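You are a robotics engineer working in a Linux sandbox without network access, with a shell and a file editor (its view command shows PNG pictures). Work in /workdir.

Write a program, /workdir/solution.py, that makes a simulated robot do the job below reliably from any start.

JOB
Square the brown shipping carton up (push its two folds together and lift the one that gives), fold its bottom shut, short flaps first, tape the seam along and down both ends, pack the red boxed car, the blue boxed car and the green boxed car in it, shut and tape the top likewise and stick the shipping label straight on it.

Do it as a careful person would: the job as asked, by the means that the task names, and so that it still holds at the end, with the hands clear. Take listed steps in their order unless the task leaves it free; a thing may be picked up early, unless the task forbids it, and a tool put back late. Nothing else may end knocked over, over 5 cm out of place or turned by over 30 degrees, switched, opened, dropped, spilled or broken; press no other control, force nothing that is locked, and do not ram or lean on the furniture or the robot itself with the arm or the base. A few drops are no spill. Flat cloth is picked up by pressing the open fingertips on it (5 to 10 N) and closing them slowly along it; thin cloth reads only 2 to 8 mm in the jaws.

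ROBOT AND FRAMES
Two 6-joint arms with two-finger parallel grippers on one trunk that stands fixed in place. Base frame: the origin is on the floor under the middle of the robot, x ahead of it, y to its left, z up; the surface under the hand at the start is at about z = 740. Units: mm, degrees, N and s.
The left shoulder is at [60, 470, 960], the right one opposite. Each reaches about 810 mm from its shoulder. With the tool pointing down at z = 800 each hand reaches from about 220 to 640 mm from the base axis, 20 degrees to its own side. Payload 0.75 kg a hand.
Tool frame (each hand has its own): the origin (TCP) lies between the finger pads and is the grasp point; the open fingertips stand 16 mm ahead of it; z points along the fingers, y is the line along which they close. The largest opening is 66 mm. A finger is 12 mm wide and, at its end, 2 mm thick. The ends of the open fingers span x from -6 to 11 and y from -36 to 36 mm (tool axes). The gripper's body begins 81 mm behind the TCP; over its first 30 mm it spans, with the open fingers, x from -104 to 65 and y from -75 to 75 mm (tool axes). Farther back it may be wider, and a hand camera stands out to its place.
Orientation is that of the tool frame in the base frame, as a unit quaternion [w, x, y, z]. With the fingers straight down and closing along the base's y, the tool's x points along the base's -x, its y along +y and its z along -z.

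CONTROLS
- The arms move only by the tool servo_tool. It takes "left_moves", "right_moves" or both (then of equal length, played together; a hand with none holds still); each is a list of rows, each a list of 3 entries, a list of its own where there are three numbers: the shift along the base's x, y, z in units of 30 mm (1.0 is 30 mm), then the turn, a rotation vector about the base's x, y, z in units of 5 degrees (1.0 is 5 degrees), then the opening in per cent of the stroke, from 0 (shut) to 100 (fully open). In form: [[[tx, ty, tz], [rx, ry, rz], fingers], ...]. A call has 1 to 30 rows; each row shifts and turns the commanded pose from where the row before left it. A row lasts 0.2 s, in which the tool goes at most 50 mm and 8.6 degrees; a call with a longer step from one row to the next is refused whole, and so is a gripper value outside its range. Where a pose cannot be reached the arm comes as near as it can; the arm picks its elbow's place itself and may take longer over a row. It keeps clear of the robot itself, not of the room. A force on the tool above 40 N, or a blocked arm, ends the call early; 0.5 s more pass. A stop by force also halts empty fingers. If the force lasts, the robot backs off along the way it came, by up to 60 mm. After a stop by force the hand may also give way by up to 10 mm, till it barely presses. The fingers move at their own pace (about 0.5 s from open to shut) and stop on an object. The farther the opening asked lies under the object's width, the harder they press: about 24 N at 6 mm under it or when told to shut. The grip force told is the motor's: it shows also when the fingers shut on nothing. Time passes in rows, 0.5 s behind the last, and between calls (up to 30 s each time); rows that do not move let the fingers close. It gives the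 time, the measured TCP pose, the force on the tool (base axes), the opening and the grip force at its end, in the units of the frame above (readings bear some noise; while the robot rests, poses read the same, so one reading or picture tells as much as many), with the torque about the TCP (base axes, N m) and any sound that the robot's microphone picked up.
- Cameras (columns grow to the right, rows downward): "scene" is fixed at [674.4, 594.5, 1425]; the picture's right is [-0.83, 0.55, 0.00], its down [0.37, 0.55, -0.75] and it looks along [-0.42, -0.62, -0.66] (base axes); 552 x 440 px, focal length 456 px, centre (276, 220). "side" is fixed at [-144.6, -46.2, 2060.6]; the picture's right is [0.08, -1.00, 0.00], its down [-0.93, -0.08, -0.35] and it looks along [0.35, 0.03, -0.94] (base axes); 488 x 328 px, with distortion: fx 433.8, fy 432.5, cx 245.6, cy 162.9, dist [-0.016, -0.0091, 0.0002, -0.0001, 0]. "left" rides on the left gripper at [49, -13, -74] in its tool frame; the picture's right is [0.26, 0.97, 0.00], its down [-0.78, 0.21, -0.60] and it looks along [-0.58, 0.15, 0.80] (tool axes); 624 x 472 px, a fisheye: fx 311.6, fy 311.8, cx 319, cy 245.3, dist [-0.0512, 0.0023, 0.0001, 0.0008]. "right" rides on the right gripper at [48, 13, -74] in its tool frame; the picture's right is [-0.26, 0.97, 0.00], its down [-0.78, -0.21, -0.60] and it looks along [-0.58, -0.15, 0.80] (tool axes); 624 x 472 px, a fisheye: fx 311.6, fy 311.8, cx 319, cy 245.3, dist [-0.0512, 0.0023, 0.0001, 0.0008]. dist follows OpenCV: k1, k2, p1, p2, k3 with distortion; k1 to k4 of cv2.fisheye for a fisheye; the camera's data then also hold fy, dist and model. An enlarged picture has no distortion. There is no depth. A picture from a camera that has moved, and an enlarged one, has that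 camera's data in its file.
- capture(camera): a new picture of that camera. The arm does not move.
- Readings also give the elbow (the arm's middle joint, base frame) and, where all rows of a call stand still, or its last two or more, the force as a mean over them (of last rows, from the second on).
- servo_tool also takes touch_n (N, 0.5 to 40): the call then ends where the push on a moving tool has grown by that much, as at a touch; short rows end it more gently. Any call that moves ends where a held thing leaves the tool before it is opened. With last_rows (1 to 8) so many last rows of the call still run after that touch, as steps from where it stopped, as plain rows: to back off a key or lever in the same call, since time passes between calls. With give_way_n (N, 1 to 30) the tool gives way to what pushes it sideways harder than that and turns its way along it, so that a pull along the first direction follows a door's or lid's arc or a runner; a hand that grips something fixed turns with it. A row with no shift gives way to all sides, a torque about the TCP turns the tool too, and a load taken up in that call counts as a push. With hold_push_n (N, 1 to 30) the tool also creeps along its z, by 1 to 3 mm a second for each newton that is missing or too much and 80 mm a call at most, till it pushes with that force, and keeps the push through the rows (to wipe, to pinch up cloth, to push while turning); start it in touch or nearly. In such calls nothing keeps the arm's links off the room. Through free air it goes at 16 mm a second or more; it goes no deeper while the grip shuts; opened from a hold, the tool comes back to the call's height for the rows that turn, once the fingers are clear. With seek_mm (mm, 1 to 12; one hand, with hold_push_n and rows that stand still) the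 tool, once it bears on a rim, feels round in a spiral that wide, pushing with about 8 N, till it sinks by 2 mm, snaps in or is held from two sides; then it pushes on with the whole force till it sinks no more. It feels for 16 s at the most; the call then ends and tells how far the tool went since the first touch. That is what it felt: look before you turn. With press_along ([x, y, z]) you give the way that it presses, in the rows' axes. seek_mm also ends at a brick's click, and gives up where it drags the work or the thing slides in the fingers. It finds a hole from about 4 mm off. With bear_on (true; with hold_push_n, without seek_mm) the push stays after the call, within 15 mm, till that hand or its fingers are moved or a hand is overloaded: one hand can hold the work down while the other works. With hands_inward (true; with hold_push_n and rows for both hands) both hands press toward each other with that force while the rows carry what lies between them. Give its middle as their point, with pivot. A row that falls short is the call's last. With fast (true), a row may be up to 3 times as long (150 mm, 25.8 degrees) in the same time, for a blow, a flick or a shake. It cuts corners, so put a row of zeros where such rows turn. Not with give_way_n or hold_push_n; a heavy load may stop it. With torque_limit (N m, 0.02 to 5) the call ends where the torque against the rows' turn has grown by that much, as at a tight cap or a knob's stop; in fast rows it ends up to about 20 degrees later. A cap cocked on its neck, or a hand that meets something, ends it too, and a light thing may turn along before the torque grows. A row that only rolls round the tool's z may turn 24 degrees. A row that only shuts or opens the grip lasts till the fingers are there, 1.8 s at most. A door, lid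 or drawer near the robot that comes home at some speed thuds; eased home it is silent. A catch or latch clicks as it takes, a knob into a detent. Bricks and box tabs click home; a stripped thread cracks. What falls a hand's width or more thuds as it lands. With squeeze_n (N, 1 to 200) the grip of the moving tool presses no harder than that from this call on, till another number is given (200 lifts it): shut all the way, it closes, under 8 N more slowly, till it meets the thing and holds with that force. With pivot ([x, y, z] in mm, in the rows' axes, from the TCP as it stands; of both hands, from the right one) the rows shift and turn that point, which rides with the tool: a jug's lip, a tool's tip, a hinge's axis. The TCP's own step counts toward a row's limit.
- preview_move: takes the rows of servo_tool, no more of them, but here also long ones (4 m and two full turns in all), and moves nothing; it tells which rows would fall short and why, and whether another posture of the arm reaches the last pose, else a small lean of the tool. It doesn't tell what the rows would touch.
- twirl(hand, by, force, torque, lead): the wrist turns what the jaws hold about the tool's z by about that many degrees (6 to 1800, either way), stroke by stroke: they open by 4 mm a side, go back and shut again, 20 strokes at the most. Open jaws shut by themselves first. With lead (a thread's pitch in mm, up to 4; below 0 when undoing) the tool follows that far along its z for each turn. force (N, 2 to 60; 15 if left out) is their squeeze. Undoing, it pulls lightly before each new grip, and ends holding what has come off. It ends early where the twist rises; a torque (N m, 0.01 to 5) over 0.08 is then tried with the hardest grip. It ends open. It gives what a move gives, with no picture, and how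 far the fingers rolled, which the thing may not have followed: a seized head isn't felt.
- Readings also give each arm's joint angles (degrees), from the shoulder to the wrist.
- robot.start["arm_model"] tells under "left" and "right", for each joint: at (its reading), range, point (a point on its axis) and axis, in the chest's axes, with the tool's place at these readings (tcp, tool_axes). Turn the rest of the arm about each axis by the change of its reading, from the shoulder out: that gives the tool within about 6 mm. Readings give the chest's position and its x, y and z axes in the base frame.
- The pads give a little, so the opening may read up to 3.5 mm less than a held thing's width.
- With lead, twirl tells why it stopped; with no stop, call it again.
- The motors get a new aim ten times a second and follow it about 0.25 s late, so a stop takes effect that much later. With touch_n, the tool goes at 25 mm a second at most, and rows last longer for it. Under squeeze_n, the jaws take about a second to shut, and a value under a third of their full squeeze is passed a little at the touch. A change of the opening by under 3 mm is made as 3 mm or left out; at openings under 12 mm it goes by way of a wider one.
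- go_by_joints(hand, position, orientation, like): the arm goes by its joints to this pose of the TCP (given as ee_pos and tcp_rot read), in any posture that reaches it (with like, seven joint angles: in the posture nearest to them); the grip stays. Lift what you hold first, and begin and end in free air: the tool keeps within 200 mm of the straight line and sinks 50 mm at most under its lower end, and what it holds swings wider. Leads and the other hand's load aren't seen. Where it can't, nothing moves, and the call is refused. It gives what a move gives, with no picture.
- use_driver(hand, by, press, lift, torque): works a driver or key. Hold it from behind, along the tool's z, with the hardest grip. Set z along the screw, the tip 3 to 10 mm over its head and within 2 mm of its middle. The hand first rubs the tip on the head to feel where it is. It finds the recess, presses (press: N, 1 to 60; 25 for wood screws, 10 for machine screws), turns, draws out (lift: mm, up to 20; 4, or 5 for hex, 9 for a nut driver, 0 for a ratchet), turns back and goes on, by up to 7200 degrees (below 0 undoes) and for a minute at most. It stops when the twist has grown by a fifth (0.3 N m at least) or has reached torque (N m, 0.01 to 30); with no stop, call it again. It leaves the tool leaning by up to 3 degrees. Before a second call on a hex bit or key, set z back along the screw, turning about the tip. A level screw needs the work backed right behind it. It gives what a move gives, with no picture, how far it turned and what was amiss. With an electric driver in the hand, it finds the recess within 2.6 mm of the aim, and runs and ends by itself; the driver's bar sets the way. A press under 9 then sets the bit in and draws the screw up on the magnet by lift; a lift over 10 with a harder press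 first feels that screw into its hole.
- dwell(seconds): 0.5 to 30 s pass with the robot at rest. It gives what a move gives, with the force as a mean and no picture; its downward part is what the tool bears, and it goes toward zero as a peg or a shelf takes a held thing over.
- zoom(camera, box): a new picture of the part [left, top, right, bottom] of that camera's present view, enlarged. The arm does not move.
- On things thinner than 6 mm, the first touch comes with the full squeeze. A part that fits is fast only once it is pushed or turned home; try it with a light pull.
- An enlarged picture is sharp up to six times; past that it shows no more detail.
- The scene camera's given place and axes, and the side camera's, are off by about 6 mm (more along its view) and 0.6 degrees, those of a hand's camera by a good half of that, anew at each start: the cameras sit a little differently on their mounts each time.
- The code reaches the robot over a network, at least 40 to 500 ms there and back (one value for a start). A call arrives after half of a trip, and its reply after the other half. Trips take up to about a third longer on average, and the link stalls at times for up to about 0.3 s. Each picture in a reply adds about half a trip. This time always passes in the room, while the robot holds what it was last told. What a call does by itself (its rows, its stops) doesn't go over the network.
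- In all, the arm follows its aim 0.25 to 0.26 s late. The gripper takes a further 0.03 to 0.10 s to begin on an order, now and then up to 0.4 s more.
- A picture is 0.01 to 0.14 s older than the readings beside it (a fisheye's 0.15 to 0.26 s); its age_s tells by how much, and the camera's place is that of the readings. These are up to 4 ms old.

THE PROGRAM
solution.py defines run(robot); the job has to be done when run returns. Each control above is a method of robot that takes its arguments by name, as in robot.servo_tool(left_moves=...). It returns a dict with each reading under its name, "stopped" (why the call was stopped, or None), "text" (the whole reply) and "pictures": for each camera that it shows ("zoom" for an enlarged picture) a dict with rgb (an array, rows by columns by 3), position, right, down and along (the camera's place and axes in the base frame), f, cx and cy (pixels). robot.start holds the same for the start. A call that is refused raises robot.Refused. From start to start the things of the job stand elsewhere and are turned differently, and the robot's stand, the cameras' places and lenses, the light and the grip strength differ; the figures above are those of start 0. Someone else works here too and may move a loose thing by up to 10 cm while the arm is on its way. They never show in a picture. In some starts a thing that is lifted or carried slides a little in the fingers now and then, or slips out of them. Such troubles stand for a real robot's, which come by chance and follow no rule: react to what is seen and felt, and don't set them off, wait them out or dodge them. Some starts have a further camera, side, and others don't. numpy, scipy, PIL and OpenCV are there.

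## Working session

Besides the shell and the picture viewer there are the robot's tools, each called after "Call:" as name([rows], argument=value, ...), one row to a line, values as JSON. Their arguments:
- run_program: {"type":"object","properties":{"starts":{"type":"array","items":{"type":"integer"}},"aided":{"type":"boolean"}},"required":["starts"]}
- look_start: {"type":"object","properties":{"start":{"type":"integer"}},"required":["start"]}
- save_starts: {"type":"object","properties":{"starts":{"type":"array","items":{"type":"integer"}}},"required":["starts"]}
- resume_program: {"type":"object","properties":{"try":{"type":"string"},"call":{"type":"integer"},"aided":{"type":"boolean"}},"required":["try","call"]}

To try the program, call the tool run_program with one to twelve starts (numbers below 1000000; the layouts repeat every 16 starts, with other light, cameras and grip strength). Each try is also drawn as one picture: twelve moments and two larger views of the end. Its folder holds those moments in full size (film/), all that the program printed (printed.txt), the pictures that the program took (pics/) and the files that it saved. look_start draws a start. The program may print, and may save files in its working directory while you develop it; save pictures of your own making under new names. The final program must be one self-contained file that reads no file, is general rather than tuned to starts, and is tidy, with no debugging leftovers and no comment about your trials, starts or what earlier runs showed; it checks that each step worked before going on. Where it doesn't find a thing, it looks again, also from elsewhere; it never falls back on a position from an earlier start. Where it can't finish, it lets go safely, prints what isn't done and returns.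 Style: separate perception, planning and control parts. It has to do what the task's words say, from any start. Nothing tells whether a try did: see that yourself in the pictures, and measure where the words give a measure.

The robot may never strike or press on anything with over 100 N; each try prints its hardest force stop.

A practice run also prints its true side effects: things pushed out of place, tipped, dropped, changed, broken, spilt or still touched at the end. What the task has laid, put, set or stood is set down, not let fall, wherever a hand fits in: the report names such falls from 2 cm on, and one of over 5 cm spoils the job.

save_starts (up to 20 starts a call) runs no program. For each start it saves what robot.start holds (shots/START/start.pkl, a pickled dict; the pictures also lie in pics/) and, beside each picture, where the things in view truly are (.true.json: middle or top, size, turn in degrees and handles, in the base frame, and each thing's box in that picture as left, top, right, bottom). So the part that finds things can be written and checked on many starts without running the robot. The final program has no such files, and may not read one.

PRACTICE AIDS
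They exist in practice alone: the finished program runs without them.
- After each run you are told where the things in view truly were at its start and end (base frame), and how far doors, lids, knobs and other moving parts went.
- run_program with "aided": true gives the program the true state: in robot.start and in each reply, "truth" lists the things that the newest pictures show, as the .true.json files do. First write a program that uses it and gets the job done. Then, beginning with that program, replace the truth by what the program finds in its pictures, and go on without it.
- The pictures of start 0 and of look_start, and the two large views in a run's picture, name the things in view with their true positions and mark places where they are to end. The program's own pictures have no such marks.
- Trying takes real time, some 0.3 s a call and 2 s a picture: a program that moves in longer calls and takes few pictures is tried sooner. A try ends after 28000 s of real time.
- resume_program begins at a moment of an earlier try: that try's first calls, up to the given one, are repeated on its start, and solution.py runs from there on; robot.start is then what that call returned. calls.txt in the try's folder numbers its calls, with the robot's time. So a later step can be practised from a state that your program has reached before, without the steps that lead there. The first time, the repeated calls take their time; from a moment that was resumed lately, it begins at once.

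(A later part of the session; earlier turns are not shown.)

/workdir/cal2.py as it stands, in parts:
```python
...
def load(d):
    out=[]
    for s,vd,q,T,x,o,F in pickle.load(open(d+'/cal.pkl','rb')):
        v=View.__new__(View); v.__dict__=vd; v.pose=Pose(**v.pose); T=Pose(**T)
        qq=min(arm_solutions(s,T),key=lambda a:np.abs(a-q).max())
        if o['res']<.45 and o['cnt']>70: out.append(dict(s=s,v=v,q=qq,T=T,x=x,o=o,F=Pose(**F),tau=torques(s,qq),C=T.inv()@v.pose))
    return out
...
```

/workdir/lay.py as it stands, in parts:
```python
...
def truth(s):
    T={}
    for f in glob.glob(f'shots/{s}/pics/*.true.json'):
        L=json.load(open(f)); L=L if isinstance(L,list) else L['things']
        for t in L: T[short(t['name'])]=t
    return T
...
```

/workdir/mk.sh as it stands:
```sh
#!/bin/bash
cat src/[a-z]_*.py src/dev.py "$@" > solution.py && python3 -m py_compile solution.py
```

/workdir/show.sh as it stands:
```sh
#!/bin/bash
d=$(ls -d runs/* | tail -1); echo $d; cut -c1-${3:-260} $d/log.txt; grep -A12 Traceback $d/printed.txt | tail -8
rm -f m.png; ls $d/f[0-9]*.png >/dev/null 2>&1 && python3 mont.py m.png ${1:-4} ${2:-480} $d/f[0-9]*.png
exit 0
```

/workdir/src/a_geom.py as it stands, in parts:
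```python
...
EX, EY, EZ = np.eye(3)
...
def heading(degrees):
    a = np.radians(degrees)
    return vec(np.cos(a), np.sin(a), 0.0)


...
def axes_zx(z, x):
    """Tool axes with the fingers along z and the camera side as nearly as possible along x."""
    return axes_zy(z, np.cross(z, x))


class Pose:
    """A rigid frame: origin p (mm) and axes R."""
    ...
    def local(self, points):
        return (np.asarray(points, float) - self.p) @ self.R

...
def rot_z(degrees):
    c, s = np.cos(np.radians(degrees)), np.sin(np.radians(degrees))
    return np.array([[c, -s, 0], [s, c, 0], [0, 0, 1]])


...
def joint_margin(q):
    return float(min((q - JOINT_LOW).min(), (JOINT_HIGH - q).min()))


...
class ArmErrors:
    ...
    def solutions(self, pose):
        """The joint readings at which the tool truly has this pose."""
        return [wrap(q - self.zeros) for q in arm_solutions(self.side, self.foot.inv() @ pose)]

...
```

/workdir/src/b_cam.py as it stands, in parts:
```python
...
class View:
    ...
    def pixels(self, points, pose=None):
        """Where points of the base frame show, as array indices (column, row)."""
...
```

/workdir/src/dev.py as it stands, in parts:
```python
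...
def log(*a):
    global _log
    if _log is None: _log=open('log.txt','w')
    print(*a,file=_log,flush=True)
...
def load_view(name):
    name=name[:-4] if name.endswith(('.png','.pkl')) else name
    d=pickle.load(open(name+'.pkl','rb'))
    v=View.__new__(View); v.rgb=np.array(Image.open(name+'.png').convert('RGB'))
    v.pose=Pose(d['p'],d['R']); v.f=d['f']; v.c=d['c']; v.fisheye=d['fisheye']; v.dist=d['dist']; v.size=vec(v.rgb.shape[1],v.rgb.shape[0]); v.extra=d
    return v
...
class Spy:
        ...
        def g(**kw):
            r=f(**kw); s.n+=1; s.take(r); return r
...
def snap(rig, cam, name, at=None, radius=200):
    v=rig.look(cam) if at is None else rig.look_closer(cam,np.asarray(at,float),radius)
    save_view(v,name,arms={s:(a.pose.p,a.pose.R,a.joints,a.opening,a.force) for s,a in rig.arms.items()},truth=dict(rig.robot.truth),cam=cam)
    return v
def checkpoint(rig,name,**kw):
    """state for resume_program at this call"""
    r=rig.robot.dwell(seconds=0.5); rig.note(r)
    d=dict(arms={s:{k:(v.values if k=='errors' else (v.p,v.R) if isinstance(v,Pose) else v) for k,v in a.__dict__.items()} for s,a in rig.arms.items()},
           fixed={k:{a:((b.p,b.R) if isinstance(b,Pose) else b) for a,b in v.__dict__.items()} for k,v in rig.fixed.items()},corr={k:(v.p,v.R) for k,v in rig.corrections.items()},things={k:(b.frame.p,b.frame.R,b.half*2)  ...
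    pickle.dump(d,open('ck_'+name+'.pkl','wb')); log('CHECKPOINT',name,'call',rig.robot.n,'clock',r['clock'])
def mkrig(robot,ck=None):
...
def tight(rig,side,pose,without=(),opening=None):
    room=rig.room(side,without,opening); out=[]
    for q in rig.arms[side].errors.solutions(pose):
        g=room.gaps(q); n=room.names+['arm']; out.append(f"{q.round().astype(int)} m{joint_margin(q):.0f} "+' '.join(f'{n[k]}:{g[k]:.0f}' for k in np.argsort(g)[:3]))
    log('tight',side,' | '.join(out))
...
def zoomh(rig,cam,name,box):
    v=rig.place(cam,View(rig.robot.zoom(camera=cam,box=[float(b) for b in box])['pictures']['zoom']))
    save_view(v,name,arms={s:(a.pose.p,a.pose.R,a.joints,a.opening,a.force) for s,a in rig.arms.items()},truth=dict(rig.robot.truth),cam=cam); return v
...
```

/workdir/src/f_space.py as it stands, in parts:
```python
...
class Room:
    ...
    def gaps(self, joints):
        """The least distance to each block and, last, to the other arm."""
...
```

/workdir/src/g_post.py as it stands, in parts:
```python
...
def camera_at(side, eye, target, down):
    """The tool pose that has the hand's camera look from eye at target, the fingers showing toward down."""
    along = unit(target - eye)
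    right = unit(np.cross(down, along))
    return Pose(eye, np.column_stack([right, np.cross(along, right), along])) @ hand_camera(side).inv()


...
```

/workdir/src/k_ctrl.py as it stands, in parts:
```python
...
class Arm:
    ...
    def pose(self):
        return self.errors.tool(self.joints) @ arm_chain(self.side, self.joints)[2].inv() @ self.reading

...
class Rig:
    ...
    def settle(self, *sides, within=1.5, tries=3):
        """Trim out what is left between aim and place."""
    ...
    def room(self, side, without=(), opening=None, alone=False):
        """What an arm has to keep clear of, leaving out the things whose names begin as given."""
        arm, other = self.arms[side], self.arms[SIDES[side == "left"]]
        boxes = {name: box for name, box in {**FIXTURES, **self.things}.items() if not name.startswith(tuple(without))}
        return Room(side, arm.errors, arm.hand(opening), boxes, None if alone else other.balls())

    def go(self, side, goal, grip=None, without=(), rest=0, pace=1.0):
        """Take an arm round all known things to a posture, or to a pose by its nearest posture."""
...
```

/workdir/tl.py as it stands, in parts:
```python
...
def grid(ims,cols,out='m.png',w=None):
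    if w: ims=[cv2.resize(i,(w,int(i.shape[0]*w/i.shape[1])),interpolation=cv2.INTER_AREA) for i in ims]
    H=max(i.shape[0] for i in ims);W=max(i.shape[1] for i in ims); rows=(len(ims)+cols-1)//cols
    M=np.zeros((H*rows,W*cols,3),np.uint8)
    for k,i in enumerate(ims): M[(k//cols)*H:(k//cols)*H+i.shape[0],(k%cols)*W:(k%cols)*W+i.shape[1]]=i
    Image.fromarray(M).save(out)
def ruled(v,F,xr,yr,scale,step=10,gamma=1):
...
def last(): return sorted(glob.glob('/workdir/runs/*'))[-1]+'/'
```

View /workdir/start0/pics/000_scene.png

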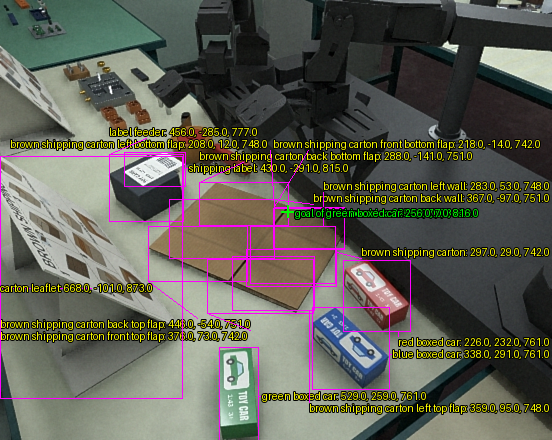

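```bash
cd /workdir && ls runs/ && ls runs/005_start2/ | head -50 && cat tl.py mont.py && ls pics | head -30
```

```text
002_start0
003_start0
004_start2
005_start2
006_start8
006_start9
007_start4
008_start4
009_start4
010_start4
011_start4
012_start4
013_start4
014_start4
015_start4
016_start4
017_start4
018_start4
019_start4
020_start4
021_start4
022_start4
023_start1
024_start1
025_start1
026_start1
calls.txt
film
film.png
log.txt
pics
printed.txt
r0.pkl
r0.png
r1.pkl
r1.png
r2.pkl
r2.png
r3.pkl
r3.png
r4.pkl
r4.png
r5.pkl
r5.png
r6.pkl
r6.png
r7.pkl
r7.png
r8.pkl
r8.png
solution.py
z0.pkl
z0.png
z1.pkl
z1.png
z2.pkl
z2.png
z3.pkl
z3.png
z4.pkl
z4.png
z5.pkl
z5.png
z6.pkl
z6.png
z7.pkl
z7.png
z8.pkl
z8.png
import sys,glob,os,json
exec(''.join(open(f).read() for f in sorted(glob.glob('/workdir/src/[a-z]_*.py')))+open('/workdir/src/dev.py').read())
def rectify(v, frame, xr, yr, scale=2):
    xs=np.arange(xr[0],xr[1],1/scale); ys=np.arange(yr[1],yr[0],-1/scale)
    X,Y=np.meshgrid(xs,ys); P=frame.at(np.stack([X,Y,0*X],-1))
    px=v.pixels(P).astype(np.float32)
    return cv2.remap(v.rgb,px[...,0],px[...,1],cv2.INTER_CUBIC)
def grid(ims,cols,out='m.png',w=None):
    if w: ims=[cv2.resize(i,(w,int(i.shape[0]*w/i.shape[1])),interpolation=cv2.INTER_AREA) for i in ims]
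    H=max(i.shape[0] for i in ims);W=max(i.shape[1] for i in ims); rows=(len(ims)+cols-1)//cols
    M=np.zeros((H*rows,W*cols,3),np.uint8)
    for k,i in enumerate(ims): M[(k//cols)*H:(k//cols)*H+i.shape[0],(k%cols)*W:(k%cols)*W+i.shape[1]]=i
    Image.fromarray(M).save(out)
def ruled(v,F,xr,yr,scale,step=10,gamma=1):
    im=rectify(v,F,xr,yr,scale); im=(255*(im/255)**gamma).astype(np.uint8); o=im.copy()
    for x in range(int(np.ceil(xr[0]/step))*step,xr[1],step):
        X=int((x-xr[0])*scale); cv2.line(o,(X,0),(X,9999),(255,0,0) if x==0 else (0,255,255),1)
    for y in range(int(np.ceil(yr[0]/step))*step,yr[1],step):
        Y=int((yr[1]-y)*scale); cv2.line(o,(0,Y),(9999,Y),(255,0,0) if y==0 else (0,255,255),1)
    im=cv2.addWeighted(im,.75,o,.25,0)
    for x in range(int(np.ceil(xr[0]/step/2))*step*2,xr[1],step*2): cv2.putText(im,str(x),(int((x-xr[0])*scale),10),0,.35,(255,255,0))
    for y in range(int(np.ceil(yr[0]/step/2))*step*2,yr[1],step*2): cv2.putText(im,str(y),(0,int((yr[1]-y)*scale)),0,.35,(255,255,0))
    return im
def last(): return sorted(glob.glob('/workdir/runs/*'))[-1]+'/'
import sys
from PIL import Image, ImageDraw
def mont(files, out, cols=2, w=None, label=True):
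    ims=[Image.open(f).convert('RGB') for f in files]
    if w: ims=[i.resize((w,int(i.height*w/i.width)),Image.LANCZOS) for i in ims]
    W=max(i.width for i in ims);H=max(i.height for i in ims)
    rows=(len(ims)+cols-1)//cols
    M=Image.new('RGB',(W*cols,H*rows))
    for k,i in enumerate(ims):
        if label: ImageDraw.Draw(i).text((2,2),files[k].split('/')[-1][:-4],fill=(255,255,0))
        M.paste(i,((k%cols)*W,(k//cols)*H))
    M.save(out)
if __name__=='__main__':
    mont(sys.argv[4:],sys.argv[1],int(sys.argv[2]),int(sys.argv[3]) or None)
```

```bash
cd /workdir && python3 mont.py m.png 3 620 runs/005_start2/z?.png
```

```text
(no output)
```

View /workdir/m.png

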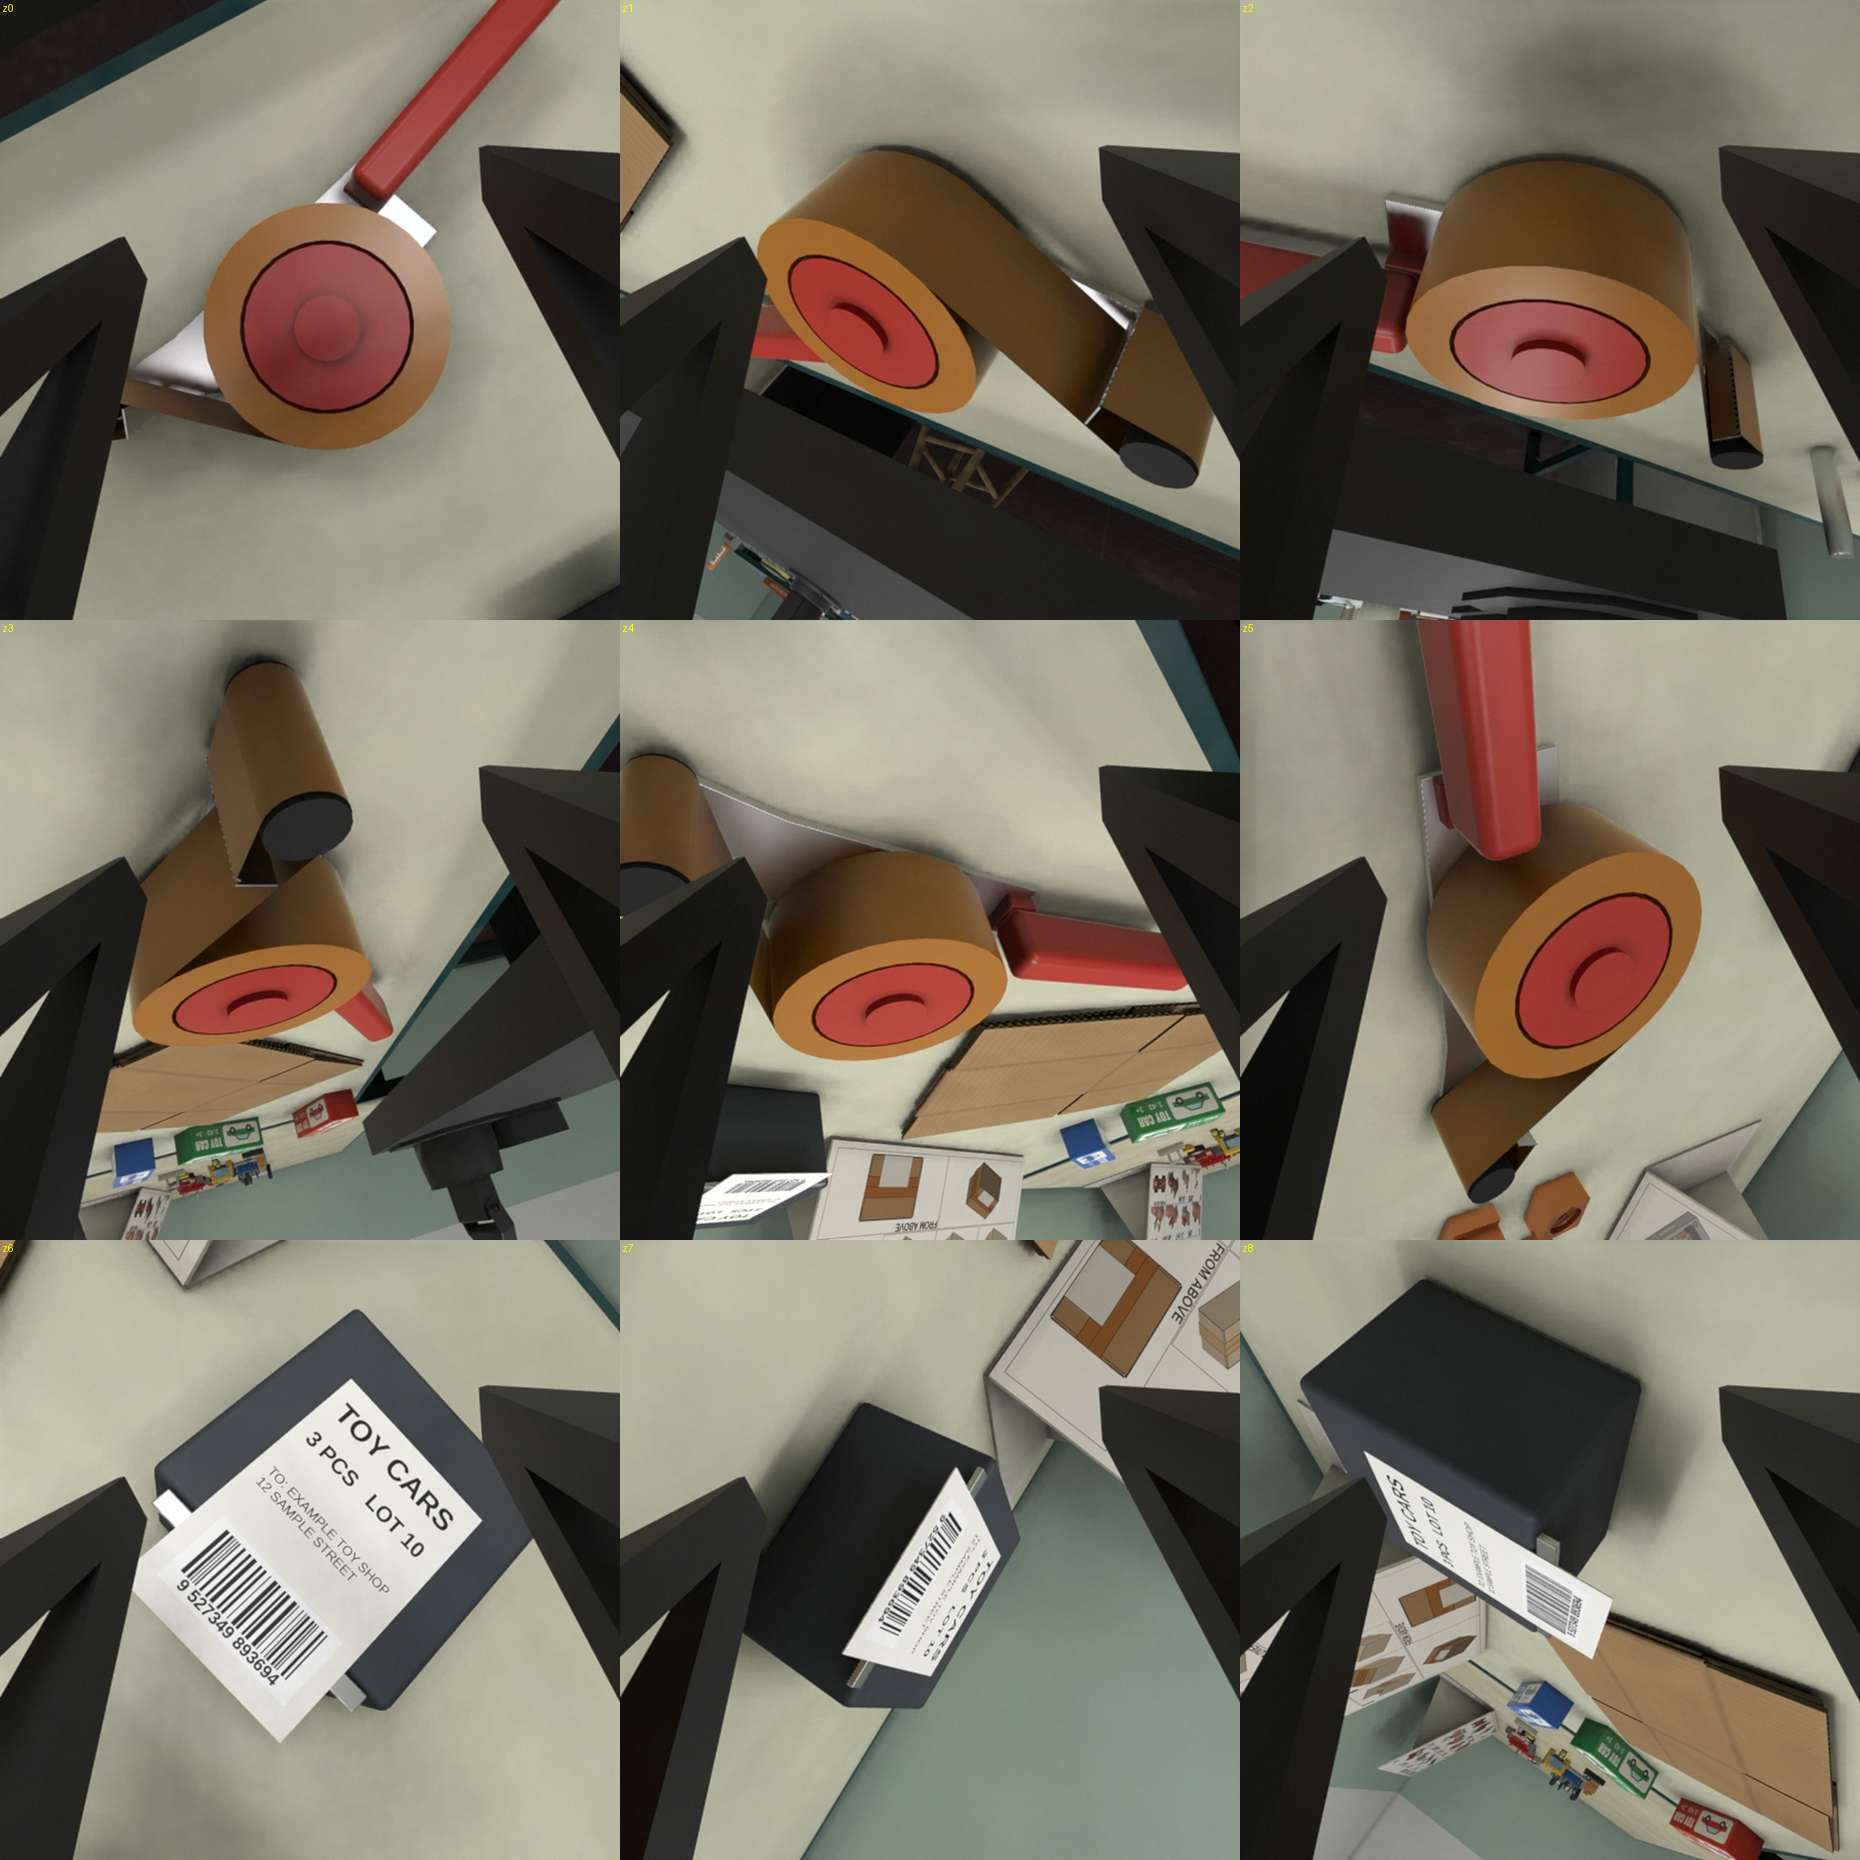

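```bash
cd /workdir && python3 - <<'E'
from tl import *
import lay
for s in range(16):
    t=lay.truth(s); g=t['tape gun']; print(s,{k:v for k,v in g.items() if k not in('name','box')})
print(lay.truth(1).keys())
for k in ('label feeder','shipping label','carton','red boxed car','left wall','back bottom flap'): print(lay.truth(1).get(k))
E
```

```text
Traceback (most recent call last):
  File "<stdin>", line 4, in <module>
KeyError: 'tape gun'
```

```bash
cd /workdir && cat exp/e10.py | head -30; cat src/c_perc.py
```

```text
def run(robot):
    rig=mkrig(robot,'023_start1/ck_cal'); C=Pose(*rig.kw['C']); u,v=C.x,C.y
    RD=axes_zx(turn(v,40)@-EZ,u); tp=lambda p,R: tip_pose(p,R,(9,0,17))
    rig.go('right',tp(C.at(75,15,35),RD)); rig.settle('right')
    s=rig.move({'right':tp(C.at(75,15,13),RD)},speed=80)
    s=rig.move(pushes={'right':-20*EZ},rest=1); st(rig,'press',s,['right']); angles(rig)
    RL=axes_zx(turn(u,50)@-EZ,u); sy=-np.sign(RL[2,1]); tip=(3,35*sy,17)
    L=lambda vv,z,uu=75: tip_pose(C.at(uu,vv,z),RL,tip)
    tight(rig,'left',L(-134,0)); tight(rig,'left',L(-80,30))
    rig.go('left',L(-134,25),rest=1); rig.settle('left'); st(rig,'above',s,['left'])
    s=rig.move({'left':L(-134,0)},speed=40)
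    s=rig.move(pushes={'left':-6*EZ},speed=20,rest=1); st(rig,'table',s,['left'])
    z0=C.local(rig.left.pose.at(tip))[2]; log('z0',z0)
    if abs(z0)>6: return
    s=rig.move({'left':L(-134,z0+5)},pushes={'left':0*EZ},speed=20,rest=1); rig.settle('left',within=0.7); st(rig,'ready',s,['left'])
    zoomh(rig,'left','f00l',(100,150,540,470))
    checkpoint(rig,'pre',C=(C.p,C.R),z0=z0)
    s=rig.move({'left':L(-116,z0+5)},speed=20,rest=1); st(rig,'in',s,['left']); angles(rig)
    zoomh(rig,'left','f01l',(100,150,540,470)); rig.nf=1
    for a,r in ((12,60),(30,55),(50,55)):
        s=rig.move({'left':L(-53-r*np.cos(np.radians(a)),7+r*np.sin(np.radians(a)))},speed=30,rest=1); st(rig,f'arc{a}',s,['left']); angles(rig)
    film(rig,C.at(70,0,40),cams=('left','scene'))
    if rig.robot.truth['back bottom flap']['now']>-10: return
    s=rig.move({'left':[L(-105,30),L(-135,20)]},speed=40,rest=1); st(rig,'off',s,['left']); angles(rig)
    rig.robot.dwell(seconds=3); angles(rig); film(rig,C.at(70,0,40))
    checkpoint(rig,'raised',C=(C.p,C.R),z0=z0)


# ---------------------------------------------------------------- perception: colours and edges

TABLE = 740.0
LONG, SHORT, TALL = 200.0, 145.0, 106.0
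LONG_FLAP, SHORT_FLAP, CARD = 73.0, 70.0, 3.0


def sample(image, pixels):
    """Bilinear look-up of an array of pixels."""
    grid = np.asarray(pixels, np.float32)
    flat = grid if grid.ndim == 3 else grid.reshape(1, -1, 2)
    out = cv2.remap(image, flat[..., 0], flat[..., 1], cv2.INTER_LINEAR, borderMode=cv2.BORDER_REPLICATE)
    return out.reshape(grid.shape[:-1] + image.shape[2:])


def colours(view):
    """Brightness, warmth (red over blue) and redness (red over green) of each pixel."""
    if not hasattr(view, "light"):
        rgb = cv2.GaussianBlur(view.rgb.astype(np.float32), (0, 0), 0.7)
        total = rgb.sum(-1) + 30
        view.light = rgb.mean(-1)
        view.warmth = (rgb[..., 0] - rgb[..., 2]) / total
        view.redness = (rgb[..., 0] - rgb[..., 1]) / total
    return view.light, view.warmth, view.redness


def card_mask(view):
    light, warmth, redness = colours(view)
    return (warmth > 0.105) & (redness > 0.04) & (redness < 0.8 * warmth) & (light > 30)


def plan_view(view, image, frame, xs, ys):
    """An image resampled onto the x-y plane of a frame (rows along x), and where the camera sees it."""
    X, Y = np.meshgrid(xs, ys, indexing="ij")
    points = frame.at(np.stack([X, Y, 0 * X], -1))
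    pixels = view.pixels(points)
    seen = view.inside(pixels) & (view.pose.local(points)[..., 2] > 0)
    return sample(image, pixels), seen


def edge_normals(view, pose, points, tangents, outward):
    """Pixels of edge points and the outward normals of the edges in the picture."""
    pixels = view.pixels(points, pose)
    along = view.pixels(points + tangents, pose) - pixels
    normals = np.stack([along[:, 1], -along[:, 0]], -1)
    normals /= np.maximum(np.linalg.norm(normals, axis=1, keepdims=True), 1e-9)
    sign = ((view.pixels(points + outward, pose) - pixels) * normals).sum(1)
    return pixels, normals * np.where(sign < 0, -1, 1)[:, None]


def find_card_edges(view, pixels, normals, reach):
    """Where card ends against a light ground, searched along the normals."""
    light, warmth, _ = colours(view)
    steps = np.arange(-reach - 4, reach + 4.01, 0.5)
    probes = pixels[:, None] + normals[:, None] * steps[None, :, None]
    warm, bright = sample(warmth, probes), sample(light, probes)
    fall = (warm[:, 4:-12] - warm[:, 12:-4]) * (bright[:, 16:] > 0.7 * bright[:, :-16])
    rows, best = np.arange(len(pixels)), fall.argmax(1)
    window = warm[rows[:, None], best[:, None] + np.arange(17)]
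    level = (window[:, :8].max(1) + window[:, -1]) / 2
    above = window - level[:, None]
    crossing = (above[:, :-1] >= 0) & (above[:, 1:] < 0)
    k = np.where(crossing, np.abs(np.arange(16) - 7.5), 99).argmin(1)
    share = above[rows, k] / np.maximum(above[rows, k] - above[rows, k + 1], 1e-6)
    found = pixels + normals * (steps[best + k] + 0.5 * share)[:, None]
    good = (crossing.any(1) & (fall[rows, best] > 0.04) & (best > 0) & (best < fall.shape[1] - 1)
            & (window[:, :8].max(1) > 0.09) & view.inside(found, 6))
    return found, good


# ---------------------------------------------------------------- perception: the flat carton

def flat_outline():
    """Upper and lower rim points, tangents and normals of the flat carton, in its own frame."""
    left, right, lift = -LONG / 2, LONG / 2 + SHORT, 5.0
    long_v, short_v = TALL / 2 + LONG_FLAP + 0.4, TALL / 2 + SHORT_FLAP + 0.2
    edges = [((left - 0.4, -48), (left - 0.4, 48), (-1, 0)), ((right + 0.3, -48), (right + 0.3, 48), (1, 0))]
    for s in (-1, 1):
        edges += [((left + 3.1, 58 * s), (left + 3.1, 118 * s), (-1, 0)),
                  ((right - 3.3, 58 * s), (right - 3.3, 118 * s), (1, 0)),
                  ((left + 8, long_v * s), (right - 7, long_v * s), (0, s))]
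    rims, tangents, normals = [], [], []
    for a, b, normal in edges:
        a, b = vec(*a), vec(*b)
        for u, v in np.linspace(a, b, int(np.linalg.norm(b - a) / 6) + 1):
            on_end = normal[0] == 0
            upper_v = np.sign(v) * short_v if on_end and u < left + SHORT else v
            lower_v = np.sign(v) * short_v if on_end and u > LONG / 2 else v
            rims.append([(u, upper_v, 9.5 + 3.3 * min(1, (u - left) / SHORT)),
                         (u, lower_v, 0.3 + lift * max(0, (u - LONG / 2) / SHORT))])
            tangents.append(np.append(unit(b - a), 0))
            normals.append((*normal, 0))
    return np.array(rims), np.array(tangents), np.array(normals, float)


FLAT_OUTLINE = flat_outline()


def spot_flat_carton(views):
    """Rough frame of the flat carton (x across the folds, to the right) and how well it fits, 0 to 1."""
    cell = 5.0
    xs, ys = np.arange(50, 850, cell), np.arange(-500, 500, cell)
    votes = np.zeros((len(xs), len(ys)), np.float32)
    for view in views:
        card = card_mask(view)
        ballot = np.where(card, 1.0, np.where(colours(view)[0] > 100, -1.0, 0.0)).astype(np.float32)
        plan, seen = plan_view(view, ballot, Pose((0, 0, TABLE + 9)), xs, ys)
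        votes += plan * seen
    votes = np.clip(votes, -1, 1)
    X, Y = np.meshgrid(*[np.arange(-50, 51) * cell] * 2, indexing="ij")
    best = None
    for yaw in np.arange(-180, 0, 2.0):
        u = np.abs(X * heading(yaw)[0] + Y * heading(yaw)[1]) - (LONG + SHORT) / 2
        v = np.abs(X * heading(yaw + 90)[0] + Y * heading(yaw + 90)[1]) - TALL / 2 - LONG_FLAP
        beyond = np.maximum(u, v)
        kernel = np.where(beyond < 0, 1.0, np.where(beyond < 25, -1.0, 0.0)).astype(np.float32)
        score = cv2.filter2D(votes, -1, kernel / np.abs(kernel).sum(), borderType=cv2.BORDER_CONSTANT)
        i, j = np.unravel_index(score.argmax(), score.shape)
        if best is None or score[i, j] > best[0]:
            best = (float(score[i, j]), vec(xs[i], ys[j], TABLE) - heading(yaw) * SHORT / 2, yaw)
    return Pose(best[1], rot_z(best[2])), best[0]


def moved_camera(pose, values):
    return Pose(pose.p + values[:3], from_rotvec(values[3:]) @ pose.R)


def sight_flat_carton(view, frame, doubt):
    """The camera's pose in the flat carton's frame, with a weight matrix; None if the outline won't fit."""
    rims, tangents, outward = FLAT_OUTLINE
    camera = frame.inv() @ view.pose
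    values = np.zeros(6)
    for reach in [r for r in (45, 25, 12) if r <= 2 * doubt] + [6, 4, 4]:
        pose, scale = moved_camera(camera, values), max(0.5, reach / 6.5)
        pixels, normals = edge_normals(view, pose, rims[:, 0], tangents, outward)
        lower = view.pixels(rims[:, 1], pose)
        outer = ((lower - pixels) * normals).sum(1) > 0
        found, good = find_card_edges(view, np.where(outer[:, None], lower, pixels), normals, reach)
        if good.sum() < 50:
            return None
        points = np.where(outer[:, None], rims[:, 1], rims[:, 0])[good]

        def misfit(x):
            across = ((view.pixels(points, moved_camera(camera, x)) - found[good]) * normals[good]).sum(1)
            return np.append(across, x / vec(30, 30, 30, 10, 10, 10) * scale)

        fit = least_squares(misfit, values, loss="cauchy", f_scale=scale, max_nfev=25)
        values = fit.x
    close = np.abs(fit.fun[:-6]) < 1.0
    sides = {tuple(n) for n in outward[good][close] if (outward[good][close] == n).all(1).sum() >= 8}
    if close.sum() < 60 or close.mean() < 0.7 or len(sides) < 3:
        return None
    weight = np.linalg.cholesky(fit.jac[:-6].T @ fit.jac[:-6] + 1e-6 * np.eye(6)).T / 3
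    return moved_camera(camera, values), weight


def sighting_misfit(sighting, frame, camera):
    seen, weight = sighting
    camera = frame.inv() @ camera
    return weight @ np.append(camera.p - seen.p, to_rotvec(camera.R @ seen.R.T))


def calibrate_arms(shots, frame, errors):
    """Both arms' errors and the carton's frame that explain the sightings; also each one's misfit.

    A shot is (side, joint readings, camera in the tool's frame, sighting)."""
    spread = np.tile(ArmErrors.SPREAD, 2)

    def unpack(x):
        values = (x[3:] * spread).reshape(2, -1)
        return (frame @ nudge(vec(x[0], x[1], 0, 0, 0, x[2])),
                {side: ArmErrors(side, v) for side, v in zip(SIDES, values)})

    def misfit(x):
        carton, arms = unpack(x)
        return np.concatenate([x[3:], x[:3] / 100] + [
            sighting_misfit(sighting, carton, arms[side].tool(joints) @ mount @ arms[side].mount)
            for side, joints, mount, sighting in shots])

    start = np.concatenate([np.zeros(3)] + [errors[side].values / ArmErrors.SPREAD for side in SIDES])
    fit = least_squares(misfit, start, max_nfev=6)
    fit = least_squares(misfit, fit.x, loss="soft_l1", f_scale=2.0, max_nfev=8)
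    return (*unpack(fit.x), np.linalg.norm(fit.fun[len(start):].reshape(-1, 6), axis=1))


def calibrate_fixed_camera(view, frame, sighting):
    """The rigid correction that puts a fixed camera where it sees the carton from."""
    def misfit(x):
        return np.append(sighting_misfit(sighting, frame, moved_camera(view.pose, x)),
                         x / vec(6, 6, 6, .6, .6, .6))

    return moved_camera(view.pose, least_squares(misfit, np.zeros(6)).x) @ view.pose.inv()
```

```bash
cd /workdir && python3 - <<'E'
import json,glob
T={}
for f in glob.glob('shots/1/pics/*.true.json'):
    d=json.load(open(f)); d=d if isinstance(d,list) else d.get('things',d)
    for t in d: T[t['name']]=t
for k,t in T.items():
    if any(w in k for w in('tape','label','red box','left wall','back bottom')) or k.endswith('carton'): print({a:b for a,b in t.items() if a!='box'})
print(list(T))
E
head -20 lay.py
```

```text
{'name': 'brown shipping carton', 'centre': [495.0, 66.0, 742.0], 'size': [200.0, 106.0, 4.0], 'yaw': -103.0, 'tilt': 0, 'foot_top_z': [740.0, 743.0]}
{'name': 'red boxed car', 'centre': [405.0, 366.0, 761.0], 'size': [122.0, 52.0, 43.0], 'yaw': -53.0, 'tilt': 0, 'foot_top_z': [740.0, 783.0]}
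{'name': 'shipping label', 'centre': [643.0, -376.0, 815.0], 'size': [76.0, 114.0, 0.0], 'yaw': -59.0, 'tilt': 0, 'foot_top_z': [814.0, 816.0]}
{'name': 'brown shipping carton back bottom flap', 'centre': [375.0, -56.0, 751.0], 'handles': [[340.0, -81.0, 751.0]], 'moves': 'turns', 'axis': [-0.22, -0.98, 0.0], 'pivot': [411.0, -64.0, 751.0], 'now': 0.0, 'shut_open': [90.0, 0.0]}
{'name': 'brown shipping carton left wall', 'centre': [501.0, 93.0, 748.0], 'moves': 'turns', 'axis': [-0.98, 0.22, 0.0], 'pivot': [485.0, 22.0, 749.0], 'now': 2.0, 'shut_open': [90.0, 0.0]}
['brown shipping carton', 'red boxed car', 'brown shipping carton inside', 'blue boxed car', 'green boxed car', 'shipping label', 'brown shipping carton left bottom flap', 'brown shipping carton back bottom flap', 'brown shipping carton front bottom flap', 'brown shipping carton left wall', 'brown shipping carton back wall', 'brown shipping carton left top flap', 'brown shipping carton front top flap', 'brown shipping carton back top flap']
from tl import *
def truth(s):
    T={}
    for f in glob.glob(f'shots/{s}/pics/*.true.json'):
        L=json.load(open(f)); L=L if isinstance(L,list) else L['things']
        for t in L: T[short(t['name'])]=t
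    return T
if __name__=='__main__':
    ims=[]
    for s in range(16):
        T=truth(s); st_=pickle.load(open(f'shots/{s}/start.pkl','rb')); v=View(st_['pictures']['side'])
        sc=.4; F=Pose((0,0,740),rot_z(-90)); im=np.ascontiguousarray(rectify(v,F,(-560,560),(100,900),sc))
        px=lambda p:(np.stack([(-p[...,1]+560)*sc,(900-p[...,0])*sc],-1)).astype(np.int32)
        for k,t in T.items():
            if 'size' in t and 'centre' in t and any(w in k for w in('car','gun','feeder','leaflet')) and k!='carton':
                P=Pose(t['centre'],rot_z(t['yaw'])); a,b=t['size'][:2]
                cv2.polylines(im,[px(P.at(np.array([(-a,-b,0),(a,-b,0),(a,b,0),(-a,b,0)])/2))],True,(255,0,255),1)
        t=T.get('carton') or T['inside'];P=Pose(t['centre'],rot_z(t['yaw'])) if 'centre' in t else Pose(t['top'],rot_z(t['yaw']))@Pose((0,47,0))
        cv2.polylines(im,[px(P.at(np.array([(-100,-126,0),(245,-126,0),(245,126,0),(-100,126,0)])))],True,(255,255,0),1)
        for x in (200,400,600): cv2.line(im,tuple(px(vec(x,560)).tolist()),tuple(px(vec(x,-560)).tolist()),(0,200,255),1)
```

```bash
cd /workdir && python3 - <<'E'
from lay import *
for s in range(16):
    T=truth(s); 
    print(s,[ (k,[int(x) for x in t['centre']],t['yaw'],t.get('handles','')) for k,t in T.items() if any(w in k for w in('gun','disp','tape','feeder'))])
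d=pickle.load(open('runs/023_start1/ck_cal.pkl','rb'))
for k,t in d['truth'].items():
    if any(w in k for w in('gun','disp','tape','feeder','leaf')): print(t)
print(d['things'].keys())
E
```

```text
0 [('label feeder', [456, -285, 777], -77.0, '')]
1 []
2 [('red tape gun', [339, -209, 769], -68.0, [[288.0, -128.0, 769.0]]), ('label feeder', [612, -174, 777], -87.0, '')]
3 []
4 [('red tape gun', [405, -314, 769], -72.0, [[359.0, -230.0, 769.0]]), ('label feeder', [608, -270, 777], -66.0, '')]
5 [('label feeder', [584, -330, 777], -95.0, ''), ('red tape gun', [393, -443, 769], -80.0, [[360.0, -353.0, 769.0]])]
6 [('red tape gun', [385, -263, 769], -76.0, [[346.0, -176.0, 769.0]]), ('label feeder', [594, -201, 777], -95.0, '')]
7 [('red tape gun', [315, -392, 769], -68.0, [[264.0, -312.0, 769.0]])]
8 [('label feeder', [580, -232, 777], -60.0, ''), ('red tape gun', [354, -334, 769], -70.0, [[306.0, -252.0, 769.0]])]
9 [('red tape gun', [403, -301, 769], -81.0, [[372.0, -211.0, 769.0]]), ('label feeder', [597, -282, 777], -86.0, '')]
10 []
11 []
12 [('red tape gun', [308, -381, 769], -66.0, [[254.0, -303.0, 769.0]])]
13 [('label feeder', [526, -165, 777], -66.0, '')]
14 [('red tape gun', [309, -312, 769], -73.0, [[265.0, -227.0, 769.0]])]
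15 [('red tape gun', [481, -297, 769], -84.0, [[453.0, -206.0, 769.0]])]
{'name': 'red tape gun', 'centre': [402.0, -348.0, 769.0], 'size': [307.0, 125.0, 58.0], 'yaw': -70.0, 'tilt': 0, 'foot_top_z': [740.0, 798.0], 'handles': [[355.0, -266.0, 769.0]]}
{'name': 'carton leaflet', 'centre': [868.0, 84.0, 873.0], 'size': [420.0, 193.0, 265.0], 'yaw': -91.0, 'tilt': 0, 'foot_top_z': [740.0, 1005.0]}
{'name': 'label feeder', 'centre': [666.0, -362.0, 777.0], 'size': [120.0, 118.0, 75.0], 'yaw': -59.0, 'tilt': 0, 'foot_top_z': [740.0, 815.0]}
dict_keys(['red boxed car', 'blue boxed car', 'green boxed car', 'red tape gun', 'guide pillar', 'cavity insert', 'clamp bar', 'leaflet', 'label feeder'])
```

```bash
cd /workdir && cat > exp/e13.py <<'E'
def run(robot):
    rig=mkrig(robot,'023_start1/ck_cal')
    t=rig.robot.truth['red tape gun']; G=Pose(t['centre'][:2]+[740],rot_z(t['yaw'])); log(t)
    shots=[((-60,0,260),(-60,0,30)),((120,0,240),(120,0,30)),((130,20,170),(130,20,30)),((-20,-150,170),(-20,0,30)),((230,-80,150),(120,10,30))]
    for k,(eye,at) in enumerate(shots):
        best=None
        for roll in range(0,360,20):
            p=camera_at('right',G.at(eye),G.at(at),heading(roll)+0.01*EZ); room=rig.room('right')
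            for q in rig.right.errors.solutions(p):
                if joint_margin(q)>8 and abs(q[4])>15 and room.gaps(q).min()>25:
                    c=np.abs(q-rig.right.posture).sum()
                    if best is None or c<best[0]: best=(c,q)
        if best is None: log('none',k); continue
        rig.go('right',best[1],rest=2); v=snap(rig,'right',f'g{k}'); 
        c=v.pixels(G.at(at)); h=150 if k!=2 else 90; zoomh(rig,'right',f'z{k}',(c[0]-h,c[1]-h,c[0]+h,c[1]+h))
    log(rig.robot.truth['red tape gun'])
    R=axes_zx(-EZ,G.x); P=Pose(G.at(-75,-17,120),R); tight(rig,'right',P); 
    rig.go('right',P,rest=1); rig.settle('right'); checkpoint(rig,'over',G=(G.p,G.R))
E
./mk.sh exp/e13.py
```

```text
(no output)
```

Call:
resume_program(try="023_start1", call=50, aided=true)

```text
start 1: the program ran to its end; ended at 129 s after 20 calls; force stops 0; side effects: none; picture: runs/027_start1/film.png
truly, at the start (base frame, mm): brown shipping carton middle [495.0, 66.0, 742.0], turned -103.0 degrees; red boxed car middle [405.0, 366.0, 761.0], turned -53.0 degrees; brown shipping carton inside top [449.0, 76.0, 816.0], turned -103.0 degrees; blue boxed car middle [659.0, 246.0, 761.0], turned -18.0 degrees; green boxed car middle [543.0, 375.0, 761.0], turned -80.0 degrees; shipping label middle [643.0, -376.0, 815.0], turned -59.0 degrees; brown shipping carton left bottom flap middle [417.0, 112.0, 748.0], turned to 0.0 degrees (shut 90.0, open 0.0); brown shipping carton back bottom flap middle [375.0, -56.0, 751.0], turned to 0.0 degrees (shut 90.0, open 0.0); brown shipping carton front bottom flap middle [407.0, 86.0, 742.0], turned to 0.0 degrees (shut 90.0, open 0.0); brown shipping carton left wall middle [501.0, 93.0, 748.0],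 turned to 2.0 degrees (shut 90.0, open 0.0); brown shipping carton back wall middle [463.0, -75.0, 751.0], turned to 178.0 degrees (shut 90.0, open 0.0); brown shipping carton left top flap middle [585.0, 74.0, 748.0], turned to 0.0 degrees (shut 90.0, open 0.0); brown shipping carton front top flap middle [583.0, 46.0, 742.0], turned to 0.0 degrees (shut 90.0, open 0.0); brown shipping carton back top flap middle [551.0, -95.0, 751.0], turned to 0.0 degrees (shut 90.0, open 0.0)
truly, at the end (base frame, mm): red boxed car middle [405.0, 366.0, 761.0], turned -53.0 degrees; brown shipping carton inside top [449.0, 76.0, 816.0], turned -103.0 degrees; blue boxed car middle [659.0, 246.0, 761.0], turned -18.0 degrees; green boxed car middle [543.0, 375.0, 761.0], turned -80.0 degrees; shipping label middle [643.0, -376.0, 815.0], turned -59.0 degrees; red tape gun middle [402.0, -348.0, 769.0], turned -70.0 degrees; brown shipping carton right bottom flap middle [373.0, -83.0, 744.0], turned to -0.0 degrees (shut 90.0, open 0.0); brown shipping carton right wall middle [457.0, -103.0, 744.0], turned to 2.0 degrees (shut 90.0, open 0.0); brown shipping carton back bottom flap middle [375.0, -56.0, 751.0], turned to 0.0 degrees (shut 90.0, open 0.0); brown shipping carton back wall middle [463.0, -75.0, 751.0], turned to 178.0 degrees (shut 90.0, open 0.0); brown shipping carton right top flap middle [541.0, -121.0, 744.0], turned to -0.0 degrees (shut 90.0, open 0.0); brown shipping carton back top flap middle [551.0, -95.0, 751.0], turned to 0.0 degrees (shut 90.0, open 0.0); label feeder middle [666.0, -362.0, 777.0], turned -59.0 degrees; guide pillar middle [405.0, -595.0, 775.0], turned -90.0 degrees; cavity insert middle [485.0, -600.0, 753.0], turned 86.0 degrees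; guide pillar middle [405.0, -655.0, 775.0], turned -90.0 degrees
truly, parts that move: brown shipping carton left bottom flap turns from 90 (shut) to 0 (open) degrees: 0 at the start, 0 to 0 on the way, 0 at the end; brown shipping carton back bottom flap turns from 90 (shut) to 0 (open) degrees: 0 at the start, 0 to 0 on the way, 0 at the end; brown shipping carton front bottom flap turns from 90 (shut) to 0 (open) degrees: 0 at the start, 0 to 0 on the way, 0 at the end; brown shipping carton left wall turns from 90 (shut) to 0 (open) degrees: 2 at the start, 2 to 2 on the way, 2 at the end; brown shipping carton back wall turns from 90 (shut) to 0 (open) degrees: 178 at the start, 178 to 178 on the way, 178 at the end; brown shipping carton left top flap turns from 90 (shut) to 0 (open) degrees: 0 at the start, 0 to 0 on the way, 0 at the end; brown shipping carton front top flap turns from 90 (shut) to 0 (open) degrees: 0 at the start, 0 to 0 on the way, 0 at the end; brown shipping carton back top flap turns from 90 (shut) to 0 (open) degrees: 0 at the start, 0 to 0 on the way, 0 at the end
```

```bash
cd /workdir && ./show.sh && python3 - <<'E'
from tl import *
d=last(); G=Pose((402,-348,740),rot_z(-70))
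ims=[]
for k in (0,1):
    v=load_view(d+f'z{k}'); log=print; print(G.local(v.pose.p))
a=ruled(load_view(d+'z0'),G@Pose((0,0,53)),(-170,40),(-80,80),3.5,gamma=.7)
b=ruled(load_view(d+'z1'),G@Pose((0,0,53)),(-20,190),(-80,80),3.5,gamma=.7)
c=ruled(load_view(d+'z2'),G@Pose((0,0,53)),(90,180),(-10,70),7,gamma=.7)
e=load_view(d+'z3').rgb if os.path.exists(d+'z3.png') else a*0
grid([a,b,c,cv2.resize(e,(560,560))],2)
E
```

```text
runs/027_start1
{'name': 'red tape gun', 'centre': [402.0, -348.0, 769.0], 'size': [307.0, 125.0, 58.0], 'yaw': -70.0, 'tilt': 0, 'foot_top_z': [740.0, 798.0], 'handles': [[355.0, -266.0, 769.0]]}
none 2
{'name': 'red tape gun', 'centre': [402.0, -348.0, 769.0], 'size': [307.0, 125.0, 58.0], 'yaw': -70.0, 'tilt': 0, 'foot_top_z': [740.0, 798.0], 'handles': [[355.0, -266.0, 769.0]]}
tight right [ 33  11 117  -3  50 -83] m59 red tape gun:46 table:104 robot:136 | [ 33  11 117 177 -56  97] m-2 red tape gun:46 table:104 robot:136
CHECKPOINT over call 70 clock 128.7
[-61.5  -0.6 267.5]
[120.1  -0.9 246.9]Traceback (most recent call last):
  File "<stdin>", line 8, in <module>
  File "<string>", line 955, in load_view
FileNotFoundError: [Errno 2] No such file or directory: '/workdir/runs/027_start1/z2.pkl'
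```

View /workdir/m.png

```text
The path /workdir/m.png does not exist. Please provide a valid path.
```

```bash
cd /workdir && python3 - <<'E'
from tl import *
d=last(); G=Pose((402,-348,740),rot_z(-70))
a=ruled(load_view(d+'z0'),G@Pose((0,0,53)),(-170,40),(-80,80),3.5,gamma=.7)
b=ruled(load_view(d+'z1'),G@Pose((0,0,53)),(-20,190),(-80,80),3.5,gamma=.7)
grid([a,b]+[cv2.resize(load_view(d+n).rgb,(560,560)) for n in('z3','z4')],2)
E
```

```text
(no output)
```

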